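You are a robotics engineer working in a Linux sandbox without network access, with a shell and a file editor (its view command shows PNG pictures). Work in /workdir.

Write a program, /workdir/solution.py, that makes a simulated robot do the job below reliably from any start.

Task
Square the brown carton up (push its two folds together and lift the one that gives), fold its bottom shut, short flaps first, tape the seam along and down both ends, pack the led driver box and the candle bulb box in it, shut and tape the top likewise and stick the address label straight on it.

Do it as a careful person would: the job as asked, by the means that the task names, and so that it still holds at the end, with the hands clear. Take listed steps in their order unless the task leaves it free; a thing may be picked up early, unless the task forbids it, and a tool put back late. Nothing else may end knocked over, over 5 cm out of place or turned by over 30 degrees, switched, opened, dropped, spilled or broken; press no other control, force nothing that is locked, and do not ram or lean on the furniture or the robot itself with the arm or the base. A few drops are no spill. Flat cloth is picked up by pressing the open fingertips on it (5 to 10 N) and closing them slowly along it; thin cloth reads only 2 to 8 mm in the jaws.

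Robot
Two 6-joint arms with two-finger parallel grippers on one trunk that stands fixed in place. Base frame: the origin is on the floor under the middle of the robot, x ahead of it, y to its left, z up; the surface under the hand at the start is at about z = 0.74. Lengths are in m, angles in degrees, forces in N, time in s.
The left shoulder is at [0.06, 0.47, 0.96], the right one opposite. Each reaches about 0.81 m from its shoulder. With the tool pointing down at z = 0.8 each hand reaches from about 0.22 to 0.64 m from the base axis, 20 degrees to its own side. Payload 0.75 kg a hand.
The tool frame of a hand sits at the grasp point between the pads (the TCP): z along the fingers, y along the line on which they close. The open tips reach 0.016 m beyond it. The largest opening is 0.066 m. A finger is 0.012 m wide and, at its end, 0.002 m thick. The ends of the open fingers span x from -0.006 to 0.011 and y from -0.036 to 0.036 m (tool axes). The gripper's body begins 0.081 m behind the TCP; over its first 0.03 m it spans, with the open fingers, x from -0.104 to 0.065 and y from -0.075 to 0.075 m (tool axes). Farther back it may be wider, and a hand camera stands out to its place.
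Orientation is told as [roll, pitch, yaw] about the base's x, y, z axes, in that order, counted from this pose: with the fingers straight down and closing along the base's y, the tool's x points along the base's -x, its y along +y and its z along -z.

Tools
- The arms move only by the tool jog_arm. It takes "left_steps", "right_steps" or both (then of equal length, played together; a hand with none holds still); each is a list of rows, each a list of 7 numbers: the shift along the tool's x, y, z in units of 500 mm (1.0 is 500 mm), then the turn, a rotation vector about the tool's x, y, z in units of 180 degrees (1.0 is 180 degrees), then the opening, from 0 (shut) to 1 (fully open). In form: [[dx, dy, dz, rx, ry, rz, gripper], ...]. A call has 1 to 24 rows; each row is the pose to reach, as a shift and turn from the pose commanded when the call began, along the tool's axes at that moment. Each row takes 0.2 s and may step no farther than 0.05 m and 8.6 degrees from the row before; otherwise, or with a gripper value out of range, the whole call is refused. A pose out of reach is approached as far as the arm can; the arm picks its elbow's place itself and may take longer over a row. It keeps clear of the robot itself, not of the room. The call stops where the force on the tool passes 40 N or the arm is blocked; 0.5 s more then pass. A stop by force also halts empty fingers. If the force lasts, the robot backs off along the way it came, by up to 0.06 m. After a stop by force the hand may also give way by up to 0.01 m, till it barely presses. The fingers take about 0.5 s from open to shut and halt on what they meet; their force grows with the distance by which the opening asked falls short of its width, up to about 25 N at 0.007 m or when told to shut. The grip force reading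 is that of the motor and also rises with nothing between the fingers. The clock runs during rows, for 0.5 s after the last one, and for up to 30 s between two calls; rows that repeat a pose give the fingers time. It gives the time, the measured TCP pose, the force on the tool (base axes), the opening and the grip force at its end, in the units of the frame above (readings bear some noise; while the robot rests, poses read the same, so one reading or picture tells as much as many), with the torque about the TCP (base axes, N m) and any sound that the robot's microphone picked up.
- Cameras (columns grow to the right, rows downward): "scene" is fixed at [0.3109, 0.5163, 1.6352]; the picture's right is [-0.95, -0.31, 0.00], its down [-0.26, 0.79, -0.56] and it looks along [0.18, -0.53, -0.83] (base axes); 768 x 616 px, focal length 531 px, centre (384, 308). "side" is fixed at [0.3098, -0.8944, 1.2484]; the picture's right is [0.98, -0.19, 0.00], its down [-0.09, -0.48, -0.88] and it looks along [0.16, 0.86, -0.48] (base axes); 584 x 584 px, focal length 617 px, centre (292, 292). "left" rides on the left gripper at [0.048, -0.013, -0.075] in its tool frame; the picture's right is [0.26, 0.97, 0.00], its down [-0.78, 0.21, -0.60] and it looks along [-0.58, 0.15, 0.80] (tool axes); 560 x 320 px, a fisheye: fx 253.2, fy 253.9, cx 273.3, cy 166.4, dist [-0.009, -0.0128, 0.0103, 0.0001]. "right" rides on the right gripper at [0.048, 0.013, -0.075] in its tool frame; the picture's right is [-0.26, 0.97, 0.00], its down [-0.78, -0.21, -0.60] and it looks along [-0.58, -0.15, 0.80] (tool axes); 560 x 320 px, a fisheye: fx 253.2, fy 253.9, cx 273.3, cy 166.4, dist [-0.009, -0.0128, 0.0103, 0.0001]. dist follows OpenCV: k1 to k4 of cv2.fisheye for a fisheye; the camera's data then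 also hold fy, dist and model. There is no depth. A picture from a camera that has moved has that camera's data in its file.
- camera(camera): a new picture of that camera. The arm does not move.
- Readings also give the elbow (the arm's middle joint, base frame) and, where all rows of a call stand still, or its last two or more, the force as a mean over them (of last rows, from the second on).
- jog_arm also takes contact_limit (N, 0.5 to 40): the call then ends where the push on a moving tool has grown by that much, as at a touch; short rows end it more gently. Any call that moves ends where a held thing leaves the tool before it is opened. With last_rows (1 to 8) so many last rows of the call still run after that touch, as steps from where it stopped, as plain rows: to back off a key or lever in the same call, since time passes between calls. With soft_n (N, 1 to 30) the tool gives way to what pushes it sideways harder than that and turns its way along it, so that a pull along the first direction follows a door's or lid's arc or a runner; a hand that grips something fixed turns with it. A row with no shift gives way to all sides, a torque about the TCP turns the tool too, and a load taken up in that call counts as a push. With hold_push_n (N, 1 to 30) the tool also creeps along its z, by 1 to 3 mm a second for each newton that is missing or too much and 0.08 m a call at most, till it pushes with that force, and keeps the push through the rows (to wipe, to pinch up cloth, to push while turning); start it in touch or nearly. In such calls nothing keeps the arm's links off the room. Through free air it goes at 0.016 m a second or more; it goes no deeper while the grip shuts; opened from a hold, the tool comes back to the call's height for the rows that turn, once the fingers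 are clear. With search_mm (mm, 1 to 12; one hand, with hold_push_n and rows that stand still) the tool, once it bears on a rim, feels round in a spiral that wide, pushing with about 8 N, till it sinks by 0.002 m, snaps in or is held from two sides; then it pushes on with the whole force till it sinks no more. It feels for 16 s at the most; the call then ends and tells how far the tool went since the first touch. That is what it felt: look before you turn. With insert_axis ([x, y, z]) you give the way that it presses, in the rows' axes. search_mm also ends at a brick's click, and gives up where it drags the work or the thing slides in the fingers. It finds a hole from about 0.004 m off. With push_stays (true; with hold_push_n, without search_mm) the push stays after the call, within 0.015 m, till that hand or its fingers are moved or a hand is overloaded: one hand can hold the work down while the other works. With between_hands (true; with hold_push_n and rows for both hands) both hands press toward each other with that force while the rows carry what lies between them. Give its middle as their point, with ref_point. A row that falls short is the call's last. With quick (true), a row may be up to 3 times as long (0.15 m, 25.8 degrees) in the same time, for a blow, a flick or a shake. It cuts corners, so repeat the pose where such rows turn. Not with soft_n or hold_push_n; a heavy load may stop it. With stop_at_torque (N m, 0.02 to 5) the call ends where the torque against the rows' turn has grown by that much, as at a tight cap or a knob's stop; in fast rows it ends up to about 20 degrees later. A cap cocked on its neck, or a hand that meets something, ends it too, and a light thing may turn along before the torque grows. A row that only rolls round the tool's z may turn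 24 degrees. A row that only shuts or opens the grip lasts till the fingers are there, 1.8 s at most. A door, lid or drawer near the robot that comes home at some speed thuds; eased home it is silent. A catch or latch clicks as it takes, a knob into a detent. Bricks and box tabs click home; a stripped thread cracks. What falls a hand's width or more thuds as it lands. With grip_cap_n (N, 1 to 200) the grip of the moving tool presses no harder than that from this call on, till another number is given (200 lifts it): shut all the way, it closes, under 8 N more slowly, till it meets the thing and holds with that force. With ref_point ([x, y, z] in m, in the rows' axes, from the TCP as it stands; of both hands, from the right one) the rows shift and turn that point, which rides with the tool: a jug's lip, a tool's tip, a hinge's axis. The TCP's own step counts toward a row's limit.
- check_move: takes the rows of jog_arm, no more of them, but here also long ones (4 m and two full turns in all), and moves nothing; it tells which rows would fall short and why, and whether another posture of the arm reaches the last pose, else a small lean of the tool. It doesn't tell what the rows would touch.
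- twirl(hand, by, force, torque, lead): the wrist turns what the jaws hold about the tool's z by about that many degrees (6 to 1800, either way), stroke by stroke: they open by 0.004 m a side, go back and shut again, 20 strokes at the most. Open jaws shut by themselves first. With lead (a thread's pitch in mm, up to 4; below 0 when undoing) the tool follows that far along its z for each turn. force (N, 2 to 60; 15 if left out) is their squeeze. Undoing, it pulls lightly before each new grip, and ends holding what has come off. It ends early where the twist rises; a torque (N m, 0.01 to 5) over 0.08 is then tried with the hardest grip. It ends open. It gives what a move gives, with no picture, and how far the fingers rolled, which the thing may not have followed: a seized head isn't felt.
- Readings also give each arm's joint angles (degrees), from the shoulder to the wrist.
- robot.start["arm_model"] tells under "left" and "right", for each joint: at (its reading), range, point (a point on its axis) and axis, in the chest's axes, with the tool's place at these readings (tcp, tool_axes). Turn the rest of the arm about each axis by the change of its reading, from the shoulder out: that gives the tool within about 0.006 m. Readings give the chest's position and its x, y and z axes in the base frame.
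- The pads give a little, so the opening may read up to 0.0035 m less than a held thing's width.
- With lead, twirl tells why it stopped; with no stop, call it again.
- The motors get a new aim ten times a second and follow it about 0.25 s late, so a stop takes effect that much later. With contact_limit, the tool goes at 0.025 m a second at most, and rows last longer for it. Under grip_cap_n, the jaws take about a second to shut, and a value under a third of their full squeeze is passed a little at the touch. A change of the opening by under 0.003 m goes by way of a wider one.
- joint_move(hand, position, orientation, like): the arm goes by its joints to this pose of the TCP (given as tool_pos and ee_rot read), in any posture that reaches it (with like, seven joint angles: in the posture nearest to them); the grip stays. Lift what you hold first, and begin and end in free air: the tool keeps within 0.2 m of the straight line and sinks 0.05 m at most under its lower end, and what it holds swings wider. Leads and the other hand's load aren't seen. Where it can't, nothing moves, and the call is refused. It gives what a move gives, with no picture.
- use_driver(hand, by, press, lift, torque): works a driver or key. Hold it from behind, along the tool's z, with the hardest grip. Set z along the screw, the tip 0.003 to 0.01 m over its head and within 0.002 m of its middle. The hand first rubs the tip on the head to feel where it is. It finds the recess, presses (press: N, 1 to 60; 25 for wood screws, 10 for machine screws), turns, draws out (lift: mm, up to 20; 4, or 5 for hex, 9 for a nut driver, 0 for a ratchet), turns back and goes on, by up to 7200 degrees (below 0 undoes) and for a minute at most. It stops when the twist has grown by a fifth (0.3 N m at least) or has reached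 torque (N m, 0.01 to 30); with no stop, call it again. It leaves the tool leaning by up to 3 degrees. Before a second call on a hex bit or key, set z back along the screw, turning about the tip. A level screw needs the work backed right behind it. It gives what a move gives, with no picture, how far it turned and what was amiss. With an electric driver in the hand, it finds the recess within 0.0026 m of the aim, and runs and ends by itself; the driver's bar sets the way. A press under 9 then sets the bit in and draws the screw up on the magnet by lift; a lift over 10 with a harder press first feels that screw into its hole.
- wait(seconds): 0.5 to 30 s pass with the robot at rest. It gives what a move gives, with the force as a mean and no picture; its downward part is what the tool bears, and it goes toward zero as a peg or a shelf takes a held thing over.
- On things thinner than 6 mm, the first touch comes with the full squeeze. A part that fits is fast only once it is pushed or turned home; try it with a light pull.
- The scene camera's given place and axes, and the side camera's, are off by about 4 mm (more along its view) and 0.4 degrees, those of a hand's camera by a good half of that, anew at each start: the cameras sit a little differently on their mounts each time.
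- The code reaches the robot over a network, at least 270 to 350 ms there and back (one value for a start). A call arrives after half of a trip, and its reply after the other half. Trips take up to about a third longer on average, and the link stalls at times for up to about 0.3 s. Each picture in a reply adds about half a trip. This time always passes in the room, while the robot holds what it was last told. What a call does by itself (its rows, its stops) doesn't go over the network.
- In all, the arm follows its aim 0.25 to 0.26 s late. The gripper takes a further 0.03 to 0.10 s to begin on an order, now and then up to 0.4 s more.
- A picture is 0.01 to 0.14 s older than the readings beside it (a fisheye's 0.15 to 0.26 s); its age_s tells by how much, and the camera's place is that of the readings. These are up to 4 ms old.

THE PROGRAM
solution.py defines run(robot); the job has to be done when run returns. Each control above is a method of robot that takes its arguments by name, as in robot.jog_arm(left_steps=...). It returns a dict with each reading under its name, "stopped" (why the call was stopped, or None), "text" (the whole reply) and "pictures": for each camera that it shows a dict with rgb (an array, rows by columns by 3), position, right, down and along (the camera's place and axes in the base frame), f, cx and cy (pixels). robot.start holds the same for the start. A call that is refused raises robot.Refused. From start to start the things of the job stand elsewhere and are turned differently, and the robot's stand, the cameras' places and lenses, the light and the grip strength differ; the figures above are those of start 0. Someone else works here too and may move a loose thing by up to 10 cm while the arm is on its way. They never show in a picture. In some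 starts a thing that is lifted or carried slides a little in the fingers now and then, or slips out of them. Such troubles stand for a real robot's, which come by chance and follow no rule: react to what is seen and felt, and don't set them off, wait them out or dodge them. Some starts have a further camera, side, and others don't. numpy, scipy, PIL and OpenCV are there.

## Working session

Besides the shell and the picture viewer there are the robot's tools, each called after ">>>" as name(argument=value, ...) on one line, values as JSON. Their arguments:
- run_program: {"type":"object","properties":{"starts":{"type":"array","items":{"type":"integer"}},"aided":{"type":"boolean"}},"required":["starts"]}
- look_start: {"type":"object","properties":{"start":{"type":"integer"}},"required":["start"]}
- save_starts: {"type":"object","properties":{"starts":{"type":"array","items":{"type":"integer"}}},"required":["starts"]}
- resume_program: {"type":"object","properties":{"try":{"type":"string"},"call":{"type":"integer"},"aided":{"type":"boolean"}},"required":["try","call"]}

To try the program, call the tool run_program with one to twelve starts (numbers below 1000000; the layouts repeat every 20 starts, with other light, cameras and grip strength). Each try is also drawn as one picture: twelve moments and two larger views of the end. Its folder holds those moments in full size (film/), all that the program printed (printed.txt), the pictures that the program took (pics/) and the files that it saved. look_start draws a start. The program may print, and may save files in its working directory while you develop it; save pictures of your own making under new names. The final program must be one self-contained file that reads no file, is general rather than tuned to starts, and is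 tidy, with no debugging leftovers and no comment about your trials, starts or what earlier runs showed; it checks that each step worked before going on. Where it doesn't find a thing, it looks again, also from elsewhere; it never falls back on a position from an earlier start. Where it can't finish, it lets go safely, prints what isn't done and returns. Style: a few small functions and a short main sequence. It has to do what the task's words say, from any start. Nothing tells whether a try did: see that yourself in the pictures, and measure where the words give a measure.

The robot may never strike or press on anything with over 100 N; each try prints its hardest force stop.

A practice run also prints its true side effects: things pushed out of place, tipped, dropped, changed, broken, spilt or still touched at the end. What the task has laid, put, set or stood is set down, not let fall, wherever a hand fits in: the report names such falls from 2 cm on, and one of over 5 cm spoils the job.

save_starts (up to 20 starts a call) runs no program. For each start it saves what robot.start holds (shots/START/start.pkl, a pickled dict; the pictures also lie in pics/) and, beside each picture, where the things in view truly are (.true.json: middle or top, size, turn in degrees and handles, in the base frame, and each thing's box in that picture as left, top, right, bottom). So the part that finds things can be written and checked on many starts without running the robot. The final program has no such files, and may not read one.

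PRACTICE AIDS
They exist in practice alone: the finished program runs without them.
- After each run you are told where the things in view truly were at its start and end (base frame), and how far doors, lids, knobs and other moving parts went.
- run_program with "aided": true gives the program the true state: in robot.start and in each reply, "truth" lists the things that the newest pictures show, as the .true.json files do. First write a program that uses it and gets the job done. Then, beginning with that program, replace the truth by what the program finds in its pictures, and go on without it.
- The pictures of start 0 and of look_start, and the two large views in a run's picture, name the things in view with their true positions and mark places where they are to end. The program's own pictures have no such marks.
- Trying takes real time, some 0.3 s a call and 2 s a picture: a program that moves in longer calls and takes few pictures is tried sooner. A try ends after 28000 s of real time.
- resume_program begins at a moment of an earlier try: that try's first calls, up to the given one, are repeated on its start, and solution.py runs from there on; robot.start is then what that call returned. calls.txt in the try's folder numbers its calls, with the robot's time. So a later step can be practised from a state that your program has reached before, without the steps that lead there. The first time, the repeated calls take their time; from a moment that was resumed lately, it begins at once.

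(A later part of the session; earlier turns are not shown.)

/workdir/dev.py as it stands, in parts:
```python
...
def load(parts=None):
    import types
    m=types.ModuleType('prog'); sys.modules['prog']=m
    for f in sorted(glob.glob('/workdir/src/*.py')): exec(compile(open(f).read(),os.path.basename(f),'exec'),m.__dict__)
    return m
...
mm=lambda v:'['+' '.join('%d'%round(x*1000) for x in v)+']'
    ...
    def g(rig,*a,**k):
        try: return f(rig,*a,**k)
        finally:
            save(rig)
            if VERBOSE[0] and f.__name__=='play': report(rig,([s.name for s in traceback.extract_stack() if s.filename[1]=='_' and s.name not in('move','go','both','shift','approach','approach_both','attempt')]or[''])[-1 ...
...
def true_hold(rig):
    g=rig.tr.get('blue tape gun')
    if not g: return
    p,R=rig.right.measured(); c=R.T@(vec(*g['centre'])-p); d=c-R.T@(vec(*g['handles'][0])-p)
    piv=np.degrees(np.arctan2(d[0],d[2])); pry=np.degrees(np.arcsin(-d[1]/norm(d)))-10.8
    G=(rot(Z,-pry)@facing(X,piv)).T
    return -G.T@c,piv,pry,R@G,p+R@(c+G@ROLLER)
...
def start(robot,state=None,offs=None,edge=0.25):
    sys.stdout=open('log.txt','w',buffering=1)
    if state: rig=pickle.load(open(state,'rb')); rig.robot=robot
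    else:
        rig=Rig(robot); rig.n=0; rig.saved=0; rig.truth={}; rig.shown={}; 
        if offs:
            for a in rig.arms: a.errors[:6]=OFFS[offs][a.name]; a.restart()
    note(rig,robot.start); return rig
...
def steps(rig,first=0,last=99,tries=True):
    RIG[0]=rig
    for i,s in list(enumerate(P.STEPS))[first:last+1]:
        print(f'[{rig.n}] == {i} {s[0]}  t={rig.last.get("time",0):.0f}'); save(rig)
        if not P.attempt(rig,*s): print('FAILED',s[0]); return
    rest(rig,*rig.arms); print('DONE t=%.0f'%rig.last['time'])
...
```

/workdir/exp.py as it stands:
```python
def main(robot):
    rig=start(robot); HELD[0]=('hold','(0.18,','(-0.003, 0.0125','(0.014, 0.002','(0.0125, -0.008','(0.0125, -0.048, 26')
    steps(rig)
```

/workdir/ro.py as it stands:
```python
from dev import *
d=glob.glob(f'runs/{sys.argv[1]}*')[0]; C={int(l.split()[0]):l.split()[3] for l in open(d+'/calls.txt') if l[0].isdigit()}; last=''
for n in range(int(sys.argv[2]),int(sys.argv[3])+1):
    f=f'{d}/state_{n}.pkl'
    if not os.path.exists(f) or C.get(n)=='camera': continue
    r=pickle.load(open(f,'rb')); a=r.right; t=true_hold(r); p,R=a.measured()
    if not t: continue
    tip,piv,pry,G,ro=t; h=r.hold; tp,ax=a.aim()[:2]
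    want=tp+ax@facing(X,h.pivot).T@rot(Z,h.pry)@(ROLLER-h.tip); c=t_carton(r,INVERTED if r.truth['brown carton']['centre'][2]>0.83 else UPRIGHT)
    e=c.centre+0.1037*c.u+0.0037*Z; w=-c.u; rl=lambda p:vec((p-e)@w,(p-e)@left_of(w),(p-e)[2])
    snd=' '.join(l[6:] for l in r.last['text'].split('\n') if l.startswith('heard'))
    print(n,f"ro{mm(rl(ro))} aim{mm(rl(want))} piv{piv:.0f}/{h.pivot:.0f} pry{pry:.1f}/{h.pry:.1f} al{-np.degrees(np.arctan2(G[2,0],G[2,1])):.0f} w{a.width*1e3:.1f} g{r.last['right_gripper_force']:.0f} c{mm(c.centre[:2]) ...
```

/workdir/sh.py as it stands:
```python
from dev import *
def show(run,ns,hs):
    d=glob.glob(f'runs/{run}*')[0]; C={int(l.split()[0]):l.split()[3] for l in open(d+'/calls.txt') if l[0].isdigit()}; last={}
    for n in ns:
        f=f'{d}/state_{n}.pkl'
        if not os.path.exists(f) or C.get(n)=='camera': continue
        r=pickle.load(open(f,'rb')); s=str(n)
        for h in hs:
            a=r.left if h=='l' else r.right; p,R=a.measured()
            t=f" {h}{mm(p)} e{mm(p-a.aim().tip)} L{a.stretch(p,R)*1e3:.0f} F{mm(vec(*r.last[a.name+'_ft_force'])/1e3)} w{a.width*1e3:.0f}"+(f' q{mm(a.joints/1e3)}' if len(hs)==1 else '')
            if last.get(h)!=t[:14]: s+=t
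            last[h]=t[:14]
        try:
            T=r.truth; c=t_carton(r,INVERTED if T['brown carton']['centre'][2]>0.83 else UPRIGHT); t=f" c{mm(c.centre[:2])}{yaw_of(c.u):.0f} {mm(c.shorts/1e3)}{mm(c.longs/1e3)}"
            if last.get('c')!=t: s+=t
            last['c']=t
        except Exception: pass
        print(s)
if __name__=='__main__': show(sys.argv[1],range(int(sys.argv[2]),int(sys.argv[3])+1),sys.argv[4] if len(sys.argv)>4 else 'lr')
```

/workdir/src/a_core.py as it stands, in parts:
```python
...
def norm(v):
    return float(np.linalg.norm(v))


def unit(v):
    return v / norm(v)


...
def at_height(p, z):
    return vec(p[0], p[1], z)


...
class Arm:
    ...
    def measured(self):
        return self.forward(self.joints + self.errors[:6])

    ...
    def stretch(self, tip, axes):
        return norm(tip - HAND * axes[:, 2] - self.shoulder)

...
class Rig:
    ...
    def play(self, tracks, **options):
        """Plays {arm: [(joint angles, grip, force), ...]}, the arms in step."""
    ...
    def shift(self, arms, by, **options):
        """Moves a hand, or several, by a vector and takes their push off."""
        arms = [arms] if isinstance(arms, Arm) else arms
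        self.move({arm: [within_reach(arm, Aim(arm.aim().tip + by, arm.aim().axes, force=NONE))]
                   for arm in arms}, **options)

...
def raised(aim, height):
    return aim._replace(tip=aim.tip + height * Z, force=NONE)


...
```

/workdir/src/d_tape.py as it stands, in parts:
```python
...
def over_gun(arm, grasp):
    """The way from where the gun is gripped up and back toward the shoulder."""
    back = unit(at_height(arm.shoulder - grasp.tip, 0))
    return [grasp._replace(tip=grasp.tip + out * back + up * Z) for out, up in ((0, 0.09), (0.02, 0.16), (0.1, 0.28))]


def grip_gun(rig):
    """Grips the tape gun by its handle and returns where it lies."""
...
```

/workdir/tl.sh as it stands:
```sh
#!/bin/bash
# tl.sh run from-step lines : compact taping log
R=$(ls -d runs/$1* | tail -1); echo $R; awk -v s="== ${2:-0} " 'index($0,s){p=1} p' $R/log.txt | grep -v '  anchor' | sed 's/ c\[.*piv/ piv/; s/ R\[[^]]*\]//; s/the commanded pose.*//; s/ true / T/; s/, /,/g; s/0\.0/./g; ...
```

```bash
cd /workdir && for f in $(grep -l "snap" runs/0[4-8]*/log.txt); do echo $f $(grep -o "rip\|snap" $f | tr '\n' ' ' | sed 's/rip /r/g; s/snap /S /g'); done | tail -22; ./tl.sh 085_start0 9 26
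```

```text
runs/057_start10/log.txt rrrrrrrS
runs/059_start10/log.txt rrrrrrS
runs/060_start10/log.txt rrrrrrrrrrrS
runs/061_start10/log.txt S
runs/062_start10/log.txt rS
runs/063_start10/log.txt S
runs/067_start10/log.txt rrrrrrrS
runs/068_start10/log.txt S
runs/069_start10/log.txt rrrrrrrS rrS rrS
runs/070_start10/log.txt rrrS
runs/074_start10/log.txt rS rS rS rS rrS
runs/076_start10/log.txt rrS rrrrrrS rS
runs/080_start14/log.txt rrrS rrS
runs/081_start10/log.txt rrS
runs/082_start0/log.txt rrrrrrS rrrrrrrS rrrrrrrS
runs/082_start10/log.txt rrrrrrrS rrrrrrS rrrrrrrS
runs/082_start15/log.txt rrrrrrS rrrrrrrS rrrrrrS
runs/083_start10/log.txt rrrrrrrrS
runs/085_start0/log.txt rrrrrrrrrrrrrS rS rS rrrrrrrrrrrrS rS rS
runs/085_start15/log.txt rrrS
runs/085_start3/log.txt rrrrrrrrrS rrrrS
runs/085_start7/log.txt rrrrrrrrrrS rrrrS rrrS rrrrrrrrS rrrS
runs/085_start0
[205] == 9 tape the bottom  t=555
[209] see carton fit 0.96 T[390,-45,-20,-3,109,109,46,46] err [-1,0,0] ang [-2,95,95,43,41]
[216] see tape g fit 0.93 T[740,-448,-2] err [-5,-1,0]
[219] confirm fit 0.82 T[740,-448,-2] err [-4,-1,0]
[224] hold 0.79 [-42,-11,36,0,-1] e[1 0 -5] w21.8 piv36 pry-0.2 al90 ro[756 -519 953] tip[-43 -19 -12]
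[227] hold 0.73 [-42,-12,36,-1,-2] e[-1 3 -5] w21.8 piv36 pry-0.4 al69 ro[-20 -3 23] tip[-43 -18 -11]
 rip
 rip
 rip
 rip
 rip
 rip
[241] hold 0.76 [-45,-11,39,4,-5] e[-5 -2 3] w23.8 piv37 pry6.7 al58 ro[61 2 10] tip[-45 -18 -11]
 rip
 rip
 rip
[245] (0.18,.125,np.float64(45.4),1.5,-6) e[-2 0 -1] w23.6 piv37 pry7.4 al46 ro[183 -5 11] tip[-45 -17 -11]
 rip
[248] (-.03,.125,28,0.5,-3.5) e[-6 1 -5] w21.9 piv37 pry-2.7 al41 ro[33 -5 -25] tip[-47 -16 -11]
[250] (.14,.02,26,-2,-1) e[7 -3 1] w21.9 piv37 pry-2.6 al29 ro[13 -1 -6] tip[-46 -17 -11]
 rip
[253] (.125,-.08,26,-5.5,0) e[1 -5 -1] w23.0 piv36 pry-6.7 al29 ro[14 -2 -16] tip[-46 -16 -11]
 rip
 rip
[256] (.125,-.48,26,-5.5,0) e[-1 -3 1] w23.0 piv36 pry-6.2 al27 ro[12 -6 -50] tip[-47 -16 -11]
 snap
```

```bash
cd /workdir && python3 ro.py 085_start0 245 275 | cut -c1-130; grep -n "rip\|snap\|==" runs/085_start0/log.txt | sed -n '9,60p' | tr '\n' ' ' | sed 's/  >> //g; s/ heard: /:/g; s/[0-9]*:\([0-9]*:\)/\1/g'
```

```text
246 ro[190 -4 9] aim[190 2 12] piv37/39 pry6.9/7.0 al30 w23.6 g25 c[390 -42]-20 L[91 91]
247 ro[241 -4 -25] aim[205 2 12] piv37/39 pry-2.7/8.0 al41 w21.9 g25 c[390 -42]-20 L[91 91] rip
249 ro[221 1 -6] aim[222 2 2] piv37/39 pry-2.6/0.0 al29 w21.9 g25 c[390 -42]-20 L[91 91]
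251 ro[221 -1 -12] aim[221 2 -6] piv37/39 pry-5.7/-3.0 al29 w22.6 g25 c[390 -42]-20 L[91 91] rip
252 ro[222 0 -16] aim[221 2 -8] piv36/39 pry-6.7/-4.5 al29 w23.0 g25 c[390 -42]-20 L[91 91]
254 ro[220 -2 -29] aim[221 2 -28] piv36/39 pry-5.8/-5.5 al27 w23.0 g25 c[390 -42]-20 L[91 91] rip
255 ro[221 -4 -50] aim[221 2 -48] piv36/39 pry-6.2/-5.5 al27 w23.0 g25 c[390 -42]-20 L[91 91] rip
257 ro[222 -4 -56] aim[221 2 -48] piv36/39 pry-6.7/-5.5 al41 w23.0 g25 c[390 -42]-20 L[91 91]
258 ro[220 -4 -55] aim[221 2 -48] piv36/39 pry-6.1/-5.5 al44 w23.0 g25 c[390 -42]-20 L[91 91]
259 ro[220 -4 -53] aim[221 2 -48] piv36/39 pry-5.8/-6.0 al48 w23.0 g25 c[390 -42]-20 L[91 91] snap
260 ro[221 -9 50] aim[209 2 60] piv36/39 pry-6.0/-2.0 al60 w22.8 g25 c[390 -42]-20 L[91 91]
261 ro[223 -17 51] aim[208 -7 60] piv36/39 pry-6.2/-2.0 al60 w22.8 g25 c[387 -51]-20 L[91 91]
262 ro[-407 341 45] aim[-407 326 51] piv36/39 pry-5.8/-2.0 al96 w22.8 g25 c[387 -51]-20 L[91 91]
263 ro[-503 301 -139] aim[-501 292 -139] piv37/39 pry-5.3/-2.0 al95 w22.6 g25 c[387 -51]-20 L[91 91]
264 ro[-516 287 -146] aim[-501 292 -225] piv62/39 pry-0.5/-2.0 al11 w21.8 g25 c[387 -51]-20 L[91 91]
265 ro[-516 287 -146] aim[-501 292 -225] piv62/39 pry-0.6/-2.0 al-169 w52.7 g0 c[387 -51]-20 L[91 91]
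266 ro[-516 287 -146] aim[-474 297 -162] piv62/39 pry-1.1/-2.0 al-169 w52.7 g0 c[387 -51]-20 L[91 91]
267 ro[-516 287 -146] aim[-474 297 -42] piv62/39 pry-1.1/-2.0 al11 w52.7 g0 c[387 -51]-20 L[91 91]
268 ro[-516 287 -146] aim[-474 297 -42] piv62/39 pry-1.1/-2.0 al11 w52.7 g0 c[387 -51]-20 L[91 91]
40:[197] == 8 fold the long bottom flaps  t=531 42:[205] == 9 tape the bottom  t=555 230:rip 231:rip 232:rip 235:rip 236:rip 238:rip 242:rip 243:rip 244:rip 247:rip 251:rip 254:rip 255:rip 259:snap 68:[268] == 10 turn the carton over  t=703 70:[282] == 11 spread the top flaps  t=748 72:[291] == 12 pack the led driver box  t=774 76:[310] == 13 pack the candle bulb box  t=829 80:[329] == 14 fold the top flaps  t=883 84:[366] == 15 turn the carton for taping  t=974 87:[380] == 16 tape the top  t=1013 406:rip, snap, rip 407:snap, rip 408:rip 409:rip 411:rip 413:rip 417:rip 419:rip 420:rip 421:rip 428:rip 431:rip 432:rip 434:snap, rip, snap, rip 435:snap 114:[443] == 17 turn the carton toward the label  t=1164 116:[455] == 18 stick the label on  t=1205 
```

View /workdir/runs/085_start0/film.png

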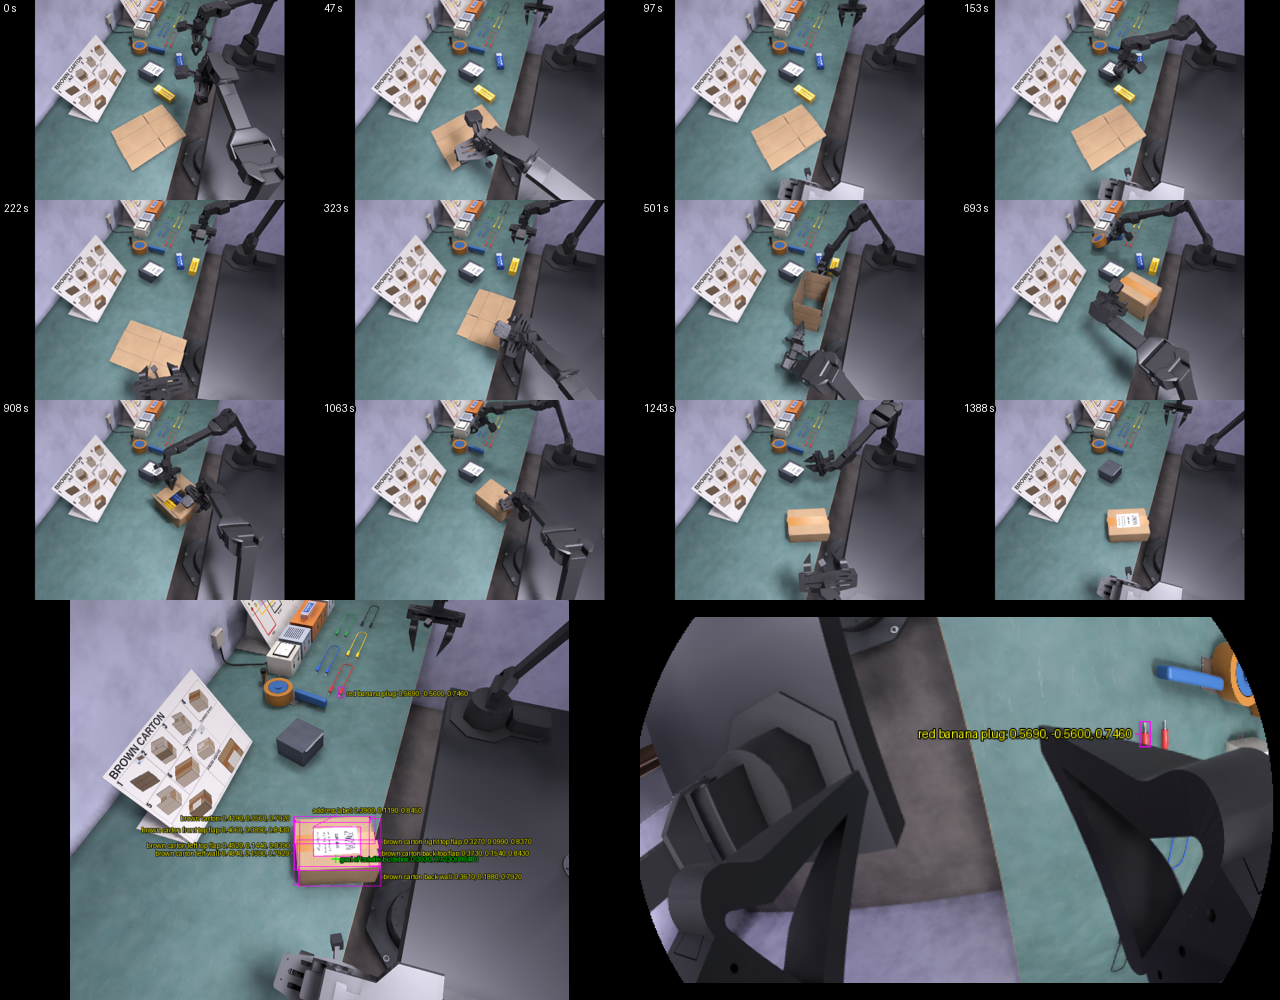

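```bash
cd /workdir && python3 ro.py 085_start0 404 436 | cut -c1-130; python3 - <<'E'
from vis import *
import glob
fs=sorted(glob.glob('runs/085_start0/pics/*.png')); print([f.split('/')[-1][:-4] for f in fs[-12:]])
E
```

```text
405 ro[-22 2 -48] aim[-21 2 -47] piv39/39 pry0.0/0.0 al76 w21.8 g25 c[391 -49]-25 L[90 90]
406 ro[-13 4 -55] aim[-12 2 -47] piv38/39 pry4.0/2.0 al75 w22.3 g25 c[391 -49]-25 L[90 90] rip, snap, rip
407 ro[-11 0 -48] aim[-12 2 -47] piv38/39 pry5.8/4.0 al75 w23.0 g25 c[391 -49]-25 L[90 90] snap, rip
408 ro[-13 -1 -31] aim[-12 2 -28] piv38/39 pry6.6/6.5 al76 w23.1 g24 c[391 -49]-25 L[90 90] rip
409 ro[-11 0 -11] aim[-12 2 -6] piv38/39 pry6.0/6.5 al76 w23.1 g25 c[391 -49]-25 L[90 90] rip
410 ro[-9 0 2] aim[-10 2 7] piv39/39 pry6.8/5.5 al72 w23.1 g25 c[391 -49]-25 L[90 90]
411 ro[9 2 10] aim[7 2 14] piv40/39 pry2.4/1.5 al59 w21.9 g25 c[391 -49]-25 L[90 90] rip
412 ro[14 3 10] aim[15 2 13] piv39/39 pry2.6/1.5 al56 w21.9 g25 c[391 -49]-25 L[90 90]
413 ro[50 2 10] aim[51 2 12] piv39/39 pry3.4/3.0 al54 w22.3 g25 c[391 -49]-25 L[90 90] rip
414 ro[50 2 10] aim[47 2 15] piv39/39 pry3.3/4.5 al54 w22.3 g25 c[391 -49]-25 L[90 90]
416 ro[52 1 9] aim[47 2 15] piv38/39 pry3.3/4.5 al54 w22.3 g25 c[391 -49]-25 L[90 90]
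417 ro[51 3 10] aim[47 2 15] piv39/39 pry3.6/4.5 al54 w22.3 g25 c[391 -49]-25 L[90 90] rip
419 ro[103 2 9] aim[101 1 12] piv39/39 pry5.3/4.5 al51 w22.8 g25 c[391 -49]-25 L[90 90] rip
420 ro[157 0 9] aim[151 0 12] piv39/39 pry5.4/6.5 al48 w22.8 g25 c[391 -49]-25 L[90 90] rip
421 ro[188 2 9] aim[181 0 13] piv39/39 pry5.4/7.0 al47 w22.8 g25 c[391 -49]-25 L[90 90] rip
423 ro[193 4 9] aim[190 0 12] piv40/39 pry6.0/5.5 al30 w23.0 g25 c[391 -49]-25 L[90 90]
424 ro[239 1 -26] aim[205 0 13] piv39/39 pry-2.8/7.0 al40 w22.1 g26 c[391 -49]-25 L[90 90]
426 ro[221 1 -8] aim[222 0 2] piv39/39 pry-2.7/0.0 al29 w21.9 g25 c[391 -49]-25 L[90 90]
428 ro[221 2 -12] aim[221 0 -6] piv39/39 pry-5.5/-3.0 al29 w22.8 g25 c[391 -49]-25 L[90 90] rip
429 ro[221 4 -15] aim[221 0 -8] piv39/39 pry-6.4/-4.5 al28 w23.0 g26 c[391 -49]-25 L[90 90]
431 ro[221 5 -29] aim[221 0 -28] piv39/39 pry-6.1/-5.5 al27 w23.0 g26 c[391 -49]-25 L[90 90] rip
432 ro[221 4 -52] aim[221 0 -48] piv38/39 pry-6.3/-5.5 al27 w23.0 g25 c[391 -49]-25 L[90 90] rip
434 ro[221 2 -53] aim[221 0 -48] piv39/39 pry-6.2/-5.5 al41 w23.0 g25 c[391 -49]-25 L[90 90] snap, rip, snap, rip
435 ro[219 -1 48] aim[209 0 60] piv39/39 pry-6.1/-2.0 al60 w23.0 g25 c[391 -49]-25 L[90 90] snap
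436 ro[219 -1 48] aim[209 0 60] piv39/39 pry-5.9/-2.0 al60 w22.8 g25 c[391 -49]-25 L[90 90]
['483_right', '486_right', '501_left', '502_right', '512_left', '513_right', '515_left', '516_right', '518_right', '536_left', '537_right', '539_right']
```

```bash
cd /workdir && for p in 36 50 63; do for l in 7 0; do echo PIV $p L$l; PIV=$p G='roll|lay_tape|gun [lc]' python3 dry.py $l | cut -c1-150 | head -12; done; done
```

```text
PIV 36 L7
DRY: gun carton [307 -7 932] return_gun ok 4615 rows
PIV 36 L0
DRY: gun carton [342 -21 939] return_gun ok 4461 rows
PIV 50 L7
DRY: gun carton [326 33 931] return_gun ok 4637 rows
PIV 50 L0
DRY: gun carton [363 17 936] return_gun ok 4461 rows
PIV 63 L7
DRY: ['roll_along', 'roll'] right q4 9 margin 70 stretch 0.422 [53, 0, 103, 5, 11, -36] [57, 0, 105, -23, 9, -11]
DRY: ['roll_along', 'roll'] right q4 9 margin 70 stretch 0.414 [57, 0, 105, -23, 9, -11] [65, -1, 107, -60, 13, 27]
DRY: gun left [378 47 1008] return_gun
tape the top: the right arm cannot take that pose ok 4675 rows
PIV 63 L0
DRY: ['roll_along', 'roll'] right q4 9 margin 69 stretch 0.429 [48, 1, 101, 9, 11, -41] [52, 1, 103, -16, 9, -18]
DRY: ['roll_along', 'roll'] right q4 9 margin 69 stretch 0.420 [52, 1, 103, -16, 9, -18] [59, 0, 106, -57, 12, 23]
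DRY: gun left [413 27 1007] return_gun
DRY: ['lay_tape', 'roll'] right q4 2 margin 9 stretch 0.424 [38, 9, 102, 73, 17, -99] [48, 6, 110, 134, 2, -166]
tape the top: the right arm cannot take that pose ok 4573 rows
```

```bash
cd /workdir && cat > exp.py <<'E'
def show(rig,tag):
    a=rig.right; p,R=a.measured(); t=true_hold(rig)
    print(tag,mm(p),'L%.0f'%(a.stretch(p,R)*1e3),'F',rig.last['right_ft_force'],'T',rig.last['right_ft_torque'],'q',a.joints.round(1).tolist(),'piv%.0f'%t[1] if t else '', 'g',rig.last['right_gripper_force'])
def main(robot):
    rig=start(robot); steps(rig,0,0); arm=rig.right
    for k in range(4):
        gun=grip_gun(rig); show(rig,'grip'); g=arm.aim()
        try:
            if k==0:
                for i in range(9):
                    rig.go(arm,raised(g,0.008*(i+1)),step=0.004); show(rig,'up')
            if k==1:
                rig.go(arm,Aim(grip=0),hold=2,grip_cap_n=16); rig.go(arm,raised(g,0.09),step=0.006); show(rig,'cap up')
            if k==2:
                rig.go(arm,Aim(grip=0),hold=2,grip_cap_n=20); q=arm.planned
                rig.play({arm:[(q-vec(0,1.0*i,0,0,-1.0*i,0),0,NONE) for i in range(1,11)]}); show(rig,'q1 up')
            if k==3:
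                rig.go(arm,Aim(grip=0),hold=2,grip_cap_n=12); rig.go(arm,raised(g,0.09),step=0.012); show(rig,'cap12 up')
            rig.go(arm,*over_gun(arm,g)[1:],step=0.014); show(rig,'top')
            rig.go(arm,Aim(grip=0),hold=2,grip_cap_n=200); show(rig,'full')
            rig.go(arm,*over_gun(arm,g)[::-1],step=0.02)
        except Trouble as t: show(rig,'stop')
        rig.go(arm,raised(g,0.004),step=0.008,hold=1); rig.go(arm,Aim(grip=0.8),hold=2,grip_cap_n=200)
        rig.shift(arm, 0.01 * Z - 0.06 * g.axes[:, 2], step=0.015); rig.shift(arm, 0.12 * Z)
E
```

```text
(no output)
```

>>> run_program(starts=[7], aided=true)

```text
start 7: the program ran to its end; ended at 292 s after 113 calls; force stops 4, the hardest at 40 N; side effects: none; picture: runs/086_start7/film.png
truly, at the start (base frame, m): brown carton middle [0.469, 0.086, 0.742], turned 64.0 degrees; led driver box middle [0.358, -0.269, 0.76], turned -91.0 degrees; brown carton inside top [0.509, 0.067, 0.813], turned 64.0 degrees; candle bulb box middle [0.304, -0.112, 0.76], turned 104.0 degrees; address label middle [0.614, -0.154, 0.815], turned -95.0 degrees; brown carton left top flap middle [0.382, 0.096, 0.748], turned to 0.0 degrees (shut 90.0, open 0.0); brown carton front top flap middle [0.392, 0.124, 0.742], turned to 0.0 degrees (shut 90.0, open 0.0); brown carton left wall middle [0.456, 0.059, 0.748], turned to 2.0 degrees (shut 90.0, open 0.0); brown carton back top flap middle [0.454, 0.25, 0.751], turned to 0.0 degrees (shut 90.0, open 0.0); brown carton left bottom flap middle [0.53, 0.023, 0.748], turned to 0.0 degrees (shut 90.0, open 0.0); brown carton front bottom flap middle [0.547, 0.048, 0.742], turned to 0.0 degrees (shut 90.0, open 0.0); brown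 carton back wall middle [0.531, 0.212, 0.751], turned to 178.0 degrees (shut 90.0, open 0.0); brown carton right top flap middle [0.471, 0.275, 0.744], turned to -0.0 degrees (shut 90.0, open 0.0); brown carton right wall middle [0.545, 0.239, 0.744], turned to 2.0 degrees (shut 90.0, open 0.0); label feeder middle [0.64, -0.156, 0.777], turned -95.0 degrees; brown carton back bottom flap middle [0.609, 0.174, 0.751], turned to 0.0 degrees (shut 90.0, open 0.0)
truly, at the end (base frame, m): brown carton middle [0.469, 0.086, 0.742], turned 64.0 degrees; led driver box middle [0.358, -0.269, 0.76], turned -91.0 degrees; brown carton inside top [0.509, 0.067, 0.813], turned 64.0 degrees; candle bulb box middle [0.304, -0.112, 0.76], turned 104.0 degrees; address label middle [0.614, -0.154, 0.815], turned -95.0 degrees; blue tape gun middle [0.777, -0.446, 0.769], turned -18.0 degrees; red banana plug middle [0.561, -0.561, 0.746], turned 0.0 degrees; red banana plug middle [0.519, -0.561, 0.746], turned 0.0 degrees; label feeder middle [0.64, -0.156, 0.777], turned -95.0 degrees; blue banana plug middle [0.651, -0.671, 0.746], turned 0.0 degrees; blue banana plug middle [0.609, -0.671, 0.746], turned 0.0 degrees; red patch lead middle [0.54, -0.673, 0.742]; brown carton right top flap middle [0.471, 0.275, 0.744], turned to -0.0 degrees (shut 90.0, open 0.0); brown carton back top flap middle [0.454, 0.25, 0.751], turned to 0.0 degrees (shut 90.0, open 0.0); blue patch lead middle [0.63, -0.783, 0.742]; brown carton back wall middle [0.531, 0.212, 0.751], turned to 178.0 degrees (shut 90.0, open 0.0)
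truly, parts that move: brown carton left top flap turns from 90 (shut) to 0 (open) degrees: 0 at the start, 0 to 0 on the way, 0 at the end; brown carton front top flap turns from 90 (shut) to 0 (open) degrees: 0 at the start, 0 to 0 on the way, 0 at the end; brown carton left wall turns from 90 (shut) to 0 (open) degrees: 2 at the start, 2 to 2 on the way, 2 at the end; brown carton back top flap turns from 90 (shut) to 0 (open) degrees: 0 at the start, 0 to 0 on the way, 0 at the end; brown carton left bottom flap turns from 90 (shut) to 0 (open) degrees: 0 at the start, 0 to 0 on the way, 0 at the end; brown carton front bottom flap turns from 90 (shut) to 0 (open) degrees: 0 at the start, 0 to 0 on the way, 0 at the end; brown carton back wall turns from 90 (shut) to 0 (open) degrees: 178 at the start, 178 to 178 on the way, 178 at the end; brown carton right top flap turns from 90 (shut) to 0 (open) degrees: -0 at the start, -0 to -0 on the way, -0 at the end
```

```bash
cd /workdir && awk '/DONE/{p=1} p' runs/086_start7/log.txt | grep -v anchor | sed 's/, /,/g' | cut -c1-140
```

```text
DONE t=130
[45] see tape g fit 0.93 true [771,-424,-25] err [0,3,-1]
[49] confirm fit 0.90 true [771,-424,-25] err [0,4,0]
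grip [723 -416 750] L557 F [-12.6,-3.1,4.2] T [0.23,-0.1,0.18] q [11.5,59.9,57.3,-37.3,37.8,-115.7] piv53 g 32.7
up [721 -416 751] L557 F [10.8,2.2,-6.5] T [-0.02,-0.28,0.18] q [11.5,59.7,57.3,-36.6,38.4,-116.9] piv53 g 33.1
up [717 -417 753] L555 F [15.4,2.0,-10.3] T [-0.04,-0.05,0.13] q [11.5,58.8,58.6,-36.5,38.6,-117.4] piv54 g 32.9
up [714 -418 755] L554 F [5.3,1.2,-9.8] T [-0.03,0.01,0.18] q [11.5,58.3,58.9,-35.7,39.4,-118.3] piv53 g 33.2
up [712 -418 757] L554 F [14.1,3.6,-14.0] T [0.05,0.16,0.13] q [11.5,58.0,58.9,-35.1,40.1,-118.7] piv53 g 33.0
up [712 -419 759] L555 F [10.9,2.1,-14.1] T [0.02,0.06,0.15] q [11.4,57.9,58.5,-34.4,41.0,-119.9] piv53 g 33.1
up [711 -420 759] L555 F [21.6,3.9,-18.5] T [-0.21,-0.28,0.17] q [11.4,57.8,58.5,-34.3,41.5,-120.7] piv53 g 33.5
up [709 -420 760] L556 F [21.9,5.1,-19.4] T [-0.07,-0.1,0.22] q [11.4,57.8,57.9,-33.2,42.7,-122.0] piv53 g 32.3
  STOPPED 59 jog_arm stopped in row 2 (right hand): the force on the tool passed its limit at 40 N (the readings are from after the stop); t
stop [708 -420 762] L556 F [0.4,-0.1,-0.9] T [0.1,0.01,0.06] q [11.4,57.7,57.7,-32.8,43.3,-122.4] piv53 g 33.2
[67] see tape g fit 0.94 true [773,-432,-25] err [-1,3,0]
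[71] confirm fit 0.92 true [773,-432,-25] err [0,3,0]
grip [725 -427 749] L557 F [-12.3,-2.6,4.0] T [0.17,-0.24,0.17] q [10.4,59.9,57.6,-37.1,36.7,-117.1] piv53 g 33.8
cap up [715 -429 799] L558 F [23.8,4.3,-18.9] T [-0.1,-0.12,0.17] q [10.3,54.3,57.2,-30.6,45.0,-126.1] piv41 g 17.2
  STOPPED 76 jog_arm stopped in row 2 (right hand): the force on the tool passed its limit at 40 N (the readings are from after the stop); t
stop [709 -429 793] L556 F [-8.7,-1.5,-2.3] T [-0.03,0.38,-0.11] q [10.4,54.2,58.1,-30.4,45.4,-126.4] piv43 g 17.6
[84] see tape g fit 0.93 true [774,-438,-22] err [-1,3,0]
[88] confirm fit 0.93 true [774,-438,-22] err [0,3,0]
grip [726 -435 751] L552 F [-8.8,-2.3,3.3] T [0.2,-0.19,0.14] q [8.9,58.8,59.6,-35.2,33.6,-121.8] piv53 g 33.1
  STOPPED 92 jog_arm stopped in row 7 (right hand): the force on the tool passed its limit at 40 N (the readings are from after the stop); t
stop [716 -443 754] L554 F [2.1,1.0,-1.5] T [0.0,0.38,-0.12] q [9.1,58.3,59.0,-34.8,38.9,-122.4] piv55 g 19.9
[100] see tape g fit 0.94 true [772,-440,-21] err [0,3,0]
[104] confirm fit 0.91 true [772,-440,-21] err [0,3,0]
grip [724 -436 751] L551 F [-11.8,-1.3,4.0] T [0.15,-0.2,0.17] q [8.6,58.3,60.4,-33.9,33.1,-123.7] piv53 g 33.0
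cap12 up [714 -438 809] L549 F [13.8,3.1,-14.6] T [0.03,0.15,0.04] q [8.5,51.3,61.0,-27.6,41.4,-131.8] piv40 g 14.0
  STOPPED 109 jog_arm stopped in row 3 (right hand): the force on the tool passed its limit at 40 N (the readings are from after the stop); 
stop [706 -439 801] L547 F [-0.8,-0.3,-0.6] T [-0.07,0.37,-0.09] q [8.5,51.2,62.2,-27.2,41.9,-132.9] piv42 g 13.8
```

```bash
cd /workdir && python3 - <<'E'
from dev import *
for n in (51,55,58,59,73,75,76,108,109):
    r=pickle.load(open(f'runs/086_start7/state_{n}.pkl','rb')); g=r.tr.get('blue tape gun'); p,R=r.right.measured()
    print(n,mm(p),'pitch %.0f'%np.degrees(np.arcsin(-R[2,2])),'w%.1f'%(r.right.width*1e3),{k:v for k,v in g.items() if k in('centre','yaw','tilt','handles')})
print(r.last['text'])
print([ (k,v.get('centre'),v.get('size')) for k,v in r.truth.items() if 'carton' not in k and 'plug' not in k])
E
ls runs/086_start7/film
```

```text
51 [723 -416 750] pitch 53 w21.7 {'centre': [0.771, -0.424, 0.769], 'yaw': -25.0, 'tilt': 0, 'handles': [[0.679, -0.399, 0.769]]}
55 [712 -418 757] pitch 55 w21.7 {'centre': [0.762, -0.426, 0.773], 'yaw': -25.0, 'tilt': 3, 'handles': [[0.67, -0.402, 0.777]]}
58 [709 -420 760] pitch 57 w21.7 {'centre': [0.759, -0.427, 0.776], 'yaw': -25.0, 'tilt': 5, 'handles': [[0.667, -0.403, 0.783]]}
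59 [708 -420 762] pitch 57 w21.7 {'centre': [0.758, -0.427, 0.776], 'yaw': -25.0, 'tilt': 5, 'handles': [[0.667, -0.404, 0.784]]}
73 [725 -427 749] pitch 53 w21.7 {'centre': [0.772, -0.433, 0.769], 'yaw': -24.0, 'tilt': 0, 'handles': [[0.68, -0.411, 0.769]]}
75 [715 -429 799] pitch 56 w21.7 {'centre': [0.765, -0.436, 0.805], 'yaw': -25.0, 'tilt': 16, 'handles': [[0.676, -0.414, 0.83]]}
76 [709 -429 793] pitch 57 w22.0 {'centre': [0.759, -0.436, 0.8], 'yaw': -25.0, 'tilt': 14, 'handles': [[0.67, -0.413, 0.823]]}
108 [714 -438 809] pitch 56 w22.0 {'centre': [0.764, -0.442, 0.813], 'yaw': -21.0, 'tilt': 16, 'handles': [[0.674, -0.426, 0.839]]}
109 [706 -439 801] pitch 57 w22.0 {'centre': [0.756, -0.442, 0.805], 'yaw': -21.0, 'tilt': 16, 'handles': [[0.666, -0.426, 0.831]]}
time: 284.1
left_tool_pos: [0.3031, 0.4488, 1.055]
left_ee_rot: [-1.6, 11.5, 93.5]
left_ft_force: [0.8, -0.1, 0.2]
left_ft_torque: [0.03, 0.0, 0.03]
left_grip_width: 0.066
left_gripper_force: 0.1
left_joint angles: [-4.4, -23.3, 0.0, 114.9, 11.6, 87.0, 88.7]
left_elbow: [-0.0039, 0.4651, 1.2588]
right_tool_pos: [0.6974, -0.4361, 0.8137]
right_ee_rot: [2.4, 32.6, 158.6]
right_ft_force: [-0.8, -0.3, -0.6]
right_ft_torque: [-0.07, 0.37, -0.09]
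right_grip_width: 0.022
right_gripper_force: 13.8
right_joint angles: [8.5, 51.2, 0.0, 62.2, -27.2, 41.9, -132.9]
right_elbow: [0.3281, -0.43, 1.101]
right joints allow a turn about the tool's z of: [300.0, -40.0]
chest position: [0.0001, 0.0002, 0.9599]
chest axes: [[1.0, 0.0, -0.0001], [0.0, 1.0, 0.0], [0.0001, 0.0, 1.0]]
stops so far: 4, the hardest at 40 N
stopped in row 3 (right hand): the force on the tool passed its limit at 40 N (the readings are from after the stop); the commanded pose is now the measured one
[('led driver box', [0.358, -0.269, 0.76], [0.135, 0.05, 0.04]), ('candle bulb box', [0.304, -0.112, 0.76], [0.135, 0.05, 0.04]), ('address label', [0.614, -0.154, 0.815], [0.076, 0.114, 0.0]), ('label feeder', [0.64, -0.156, 0.777], [0.12, 0.118, 0.075]), ('red patch lead', [0.54, -0.673, 0.742], None), ('blue tape gun', [0.756, -0.442, 0.805], [0.307, 0.125, 0.058]), ('blue patch lead', [0.63, -0.783, 0.742], None)]
00_0s.png
01_21s.png
02_39s.png
03_59s.png
04_81s.png
05_102s.png
06_114s.png
07_150s.png
08_179s.png
09_218s.png
10_260s.png
11_292s.png
```

```bash
cd /workdir && python3 - <<'E'
from dev import *
r=pickle.load(open('runs/086_start7/state_58.pkl','rb')); a=r.right; print('lag',(a.joints+a.errors[:6]-a.planned).round(1))
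L=pickle.load(open('LAY.pkl','rb'))
for k in range(20):
    T=L[k]; g=T['blue tape gun']; c=vec(*g['centre']); tip=c+rot(Z,g['yaw'])@GUN_GRASP; out=at_height(tip-vec(.06,-.47,0),0); d=max(norm(out)-0.57,0)
    if d<=0: continue
    f=T['label feeder']; best=9
    for t in np.linspace(0,d,6):
        roll_=c+rot(Z,g['yaw'])@vec(.038,.01,0)-t*unit(out); q=np.abs(rot(Z,-f['yaw'])@(roll_-vec(*f['centre'])))[:2]-vec(.06,.059)
        best=min(best,norm(np.maximum(q,0))-0.055)
    print(k,'r%.0f d%.0f feeder gap %.0f'%(norm(out)*1e3,d*1e3,best*1e3),mm(c[:2]),g['yaw'],end=' | ')
E
echo; sed -n 12,24p runs/085_start3/log.txt | cut -c1-140; python3 sh.py 085_start3 60 68 r | cut -c1-110; sed -n 12,20p runs/085_start15/log.txt | cut -c1-140;  sed -n 36,42p runs/085_start15/log.txt | cut -c1-140; python3 sh.py 085_start15 176 184 | cut -c1-110
```

```text
lag [-0.1  3.7  0.   0.6  0.6 -1.4]
0 r634 d64 feeder gap 93 [740 -448] -2.0 | 1 r603 d33 feeder gap 41 [710 -464] -7.0 | 2 r650 d80 feeder gap 128 [758 -496] -20.0 | 7 r665 d95 feeder gap 163 [771 -424] -25.0 | 11 r576 d6 feeder gap 89 [676 -379] 1.0 | 14 r607 d37 feeder gap 73 [692 -297] -5.0 | 16 r618 d48 feeder gap 88 [705 -303] -10.0 | 17 r581 d11 feeder gap 106 [682 -373] -11.0 | 18 r674 d104 feeder gap 150 [761 -328] 21.0 | 
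[41] see candle fit 0.99 true [475, -274, -54] err [2, -1, 0]
[43] see led dr fit 0.80 true [353, -243, 100] err [2, 3, 0]
[47] confirm fit 0.96 true [353, -243, 100] err [1, 0, 1]
[56] == 2 make room at the candle bulb box  t=147
[59] see led dr fit 0.92 true [320, -384, 90] err [1, -1, 0]
[61] see candle fit 0.99 true [475, -274, -54] err [2, -1, 1]
[65] confirm fit 0.85 true [475, -274, -54] err [1, -1, 1]
  STOPPED 66 jog_arm stopped in row 7 (right hand): the force on the tool passed its limit at 42 N (the readings are from after the stop); t
make room at the candle bulb box: stopped in row 7 (right hand): the force on the tool passed its limit at 42 N (the readings are from after
  anchor 75 right
[76] see led dr fit 0.95 true [320, -384, 90] err [2, -1, 0]
[78] see candle fit 0.45 true [414, -264, -51] err [-51, 145, 46]
[80] see candle fit 1.00 true [414, -264, -51] err [2, -1, 1]
60 r[427 -361 955] e[-1 0 1] L331 F[-7 0 -1] w66 q[-4 -5 125 53 51 82]
63 r[477 -275 919] e[0 0 1] L493 F[-9 -4 -2] w66 q[25 23 82 1 75 -104]
64 r[478 -273 818] e[1 2 0] L467 F[2 1 3] w66 q[25 30 90 0 59 -105]
66 r[478 -273 779] e[0 0 0] L461 F[-2 0 6] w66 q[25 34 92 0 53 -104]
67
68
[43] see candle fit 0.87 true [383, -100, 92] err [2, 1, -1]
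[45] see led dr fit 0.94 true [325, -247, -173] err [1, 0, 0]
[50] confirm fit 0.89 true [325, -247, -173] err [2, 0, -1]
  STOPPED 53 jog_arm stopped in row 4 (right hand): the held thing left the tool; the commanded pose is now the measured one
make room at the led driver box: stopped in row 4 (right hand): the held thing left the tool; the commanded pose is now the measured one
  anchor 63 right
[64] see candle fit 0.86 true [383, -100, 92] err [3, 1, -1]
[66] see led dr fit 0.93 true [334, -245, -174] err [1, 1, 0]
[71] confirm fit 0.86 true [334, -245, -174] err [2, 0, -1]
[159] see carton fit 0.78 true [378, 119, -94, 2] err [2, 8, 0] ang [4]
[162] see carton fit 0.92 true [374, 48, -94] err [0, 5, 1]
[176] see carton fit 0.81 true [375, 123, -98, 33] err [0, 5, 0] ang [35]
  STOPPED 183 jog_arm stopped in row 3 (right hand): the force on the tool passed its limit at 40 N (the readings are from after the stop); 
square it up: stopped in row 3 (right hand): the force on the tool passed its limit at 40 N (the readings are from after the stop); the comm
  anchor 191 left
[193] see carton fit 0.76 true [393, 185, -99, 46] err [-3, 1, 1] ang [51]
177 l[393 240 864] e[2 -1 1] L369 F[-5 1 2] w0 r[341 -112 941] e[-1 -1 -2] L323 F[1 0 4] w30 c[419 55]-93 [0 0
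178 l[395 241 756] e[5 0 1] L368 F[-5 1 3] w0 r[342 -113 836] e[1 -1 1] L309 F[-1 0 3] w30
179 l[394 242 741] e[3 1 1] L368 F[-9 5 12] w0
180 l[392 227 743] e[3 0 1] L369 F[-1 0 -5] w0 r[342 -112 836] e[0 -1 0] L309 F[-1 -1 3] w30
181 l[400 237 743] e[11 10 1] L370 F[0 5 -5] w0 r[370 36 892] e[8 2 13] L498 F[-4 -8 6] w29 c[430 106]-95 [0 0
182 l[400 236 744] e[12 9 2] L370 F[2 6 -4] w0 r[370 39 892] e[8 5 16] L498 F[5 2 25] w28 c[430 107]-95 [0 0][
183 l[394 241 749] e[0 0 0] L366 F[-6 3 6] w0 r[366 35 880] e[4 1 4] L496 F[-1 -2 3] w30 c[428 107]-95 [0 0][1
184 l[393 230 759] e[-1 -11 10] L368 F[-12 1 12] w50 r[369 34 880] e[7 0 4] L496 F[2 1 1] w31 c[428 93]-95 [0 
```

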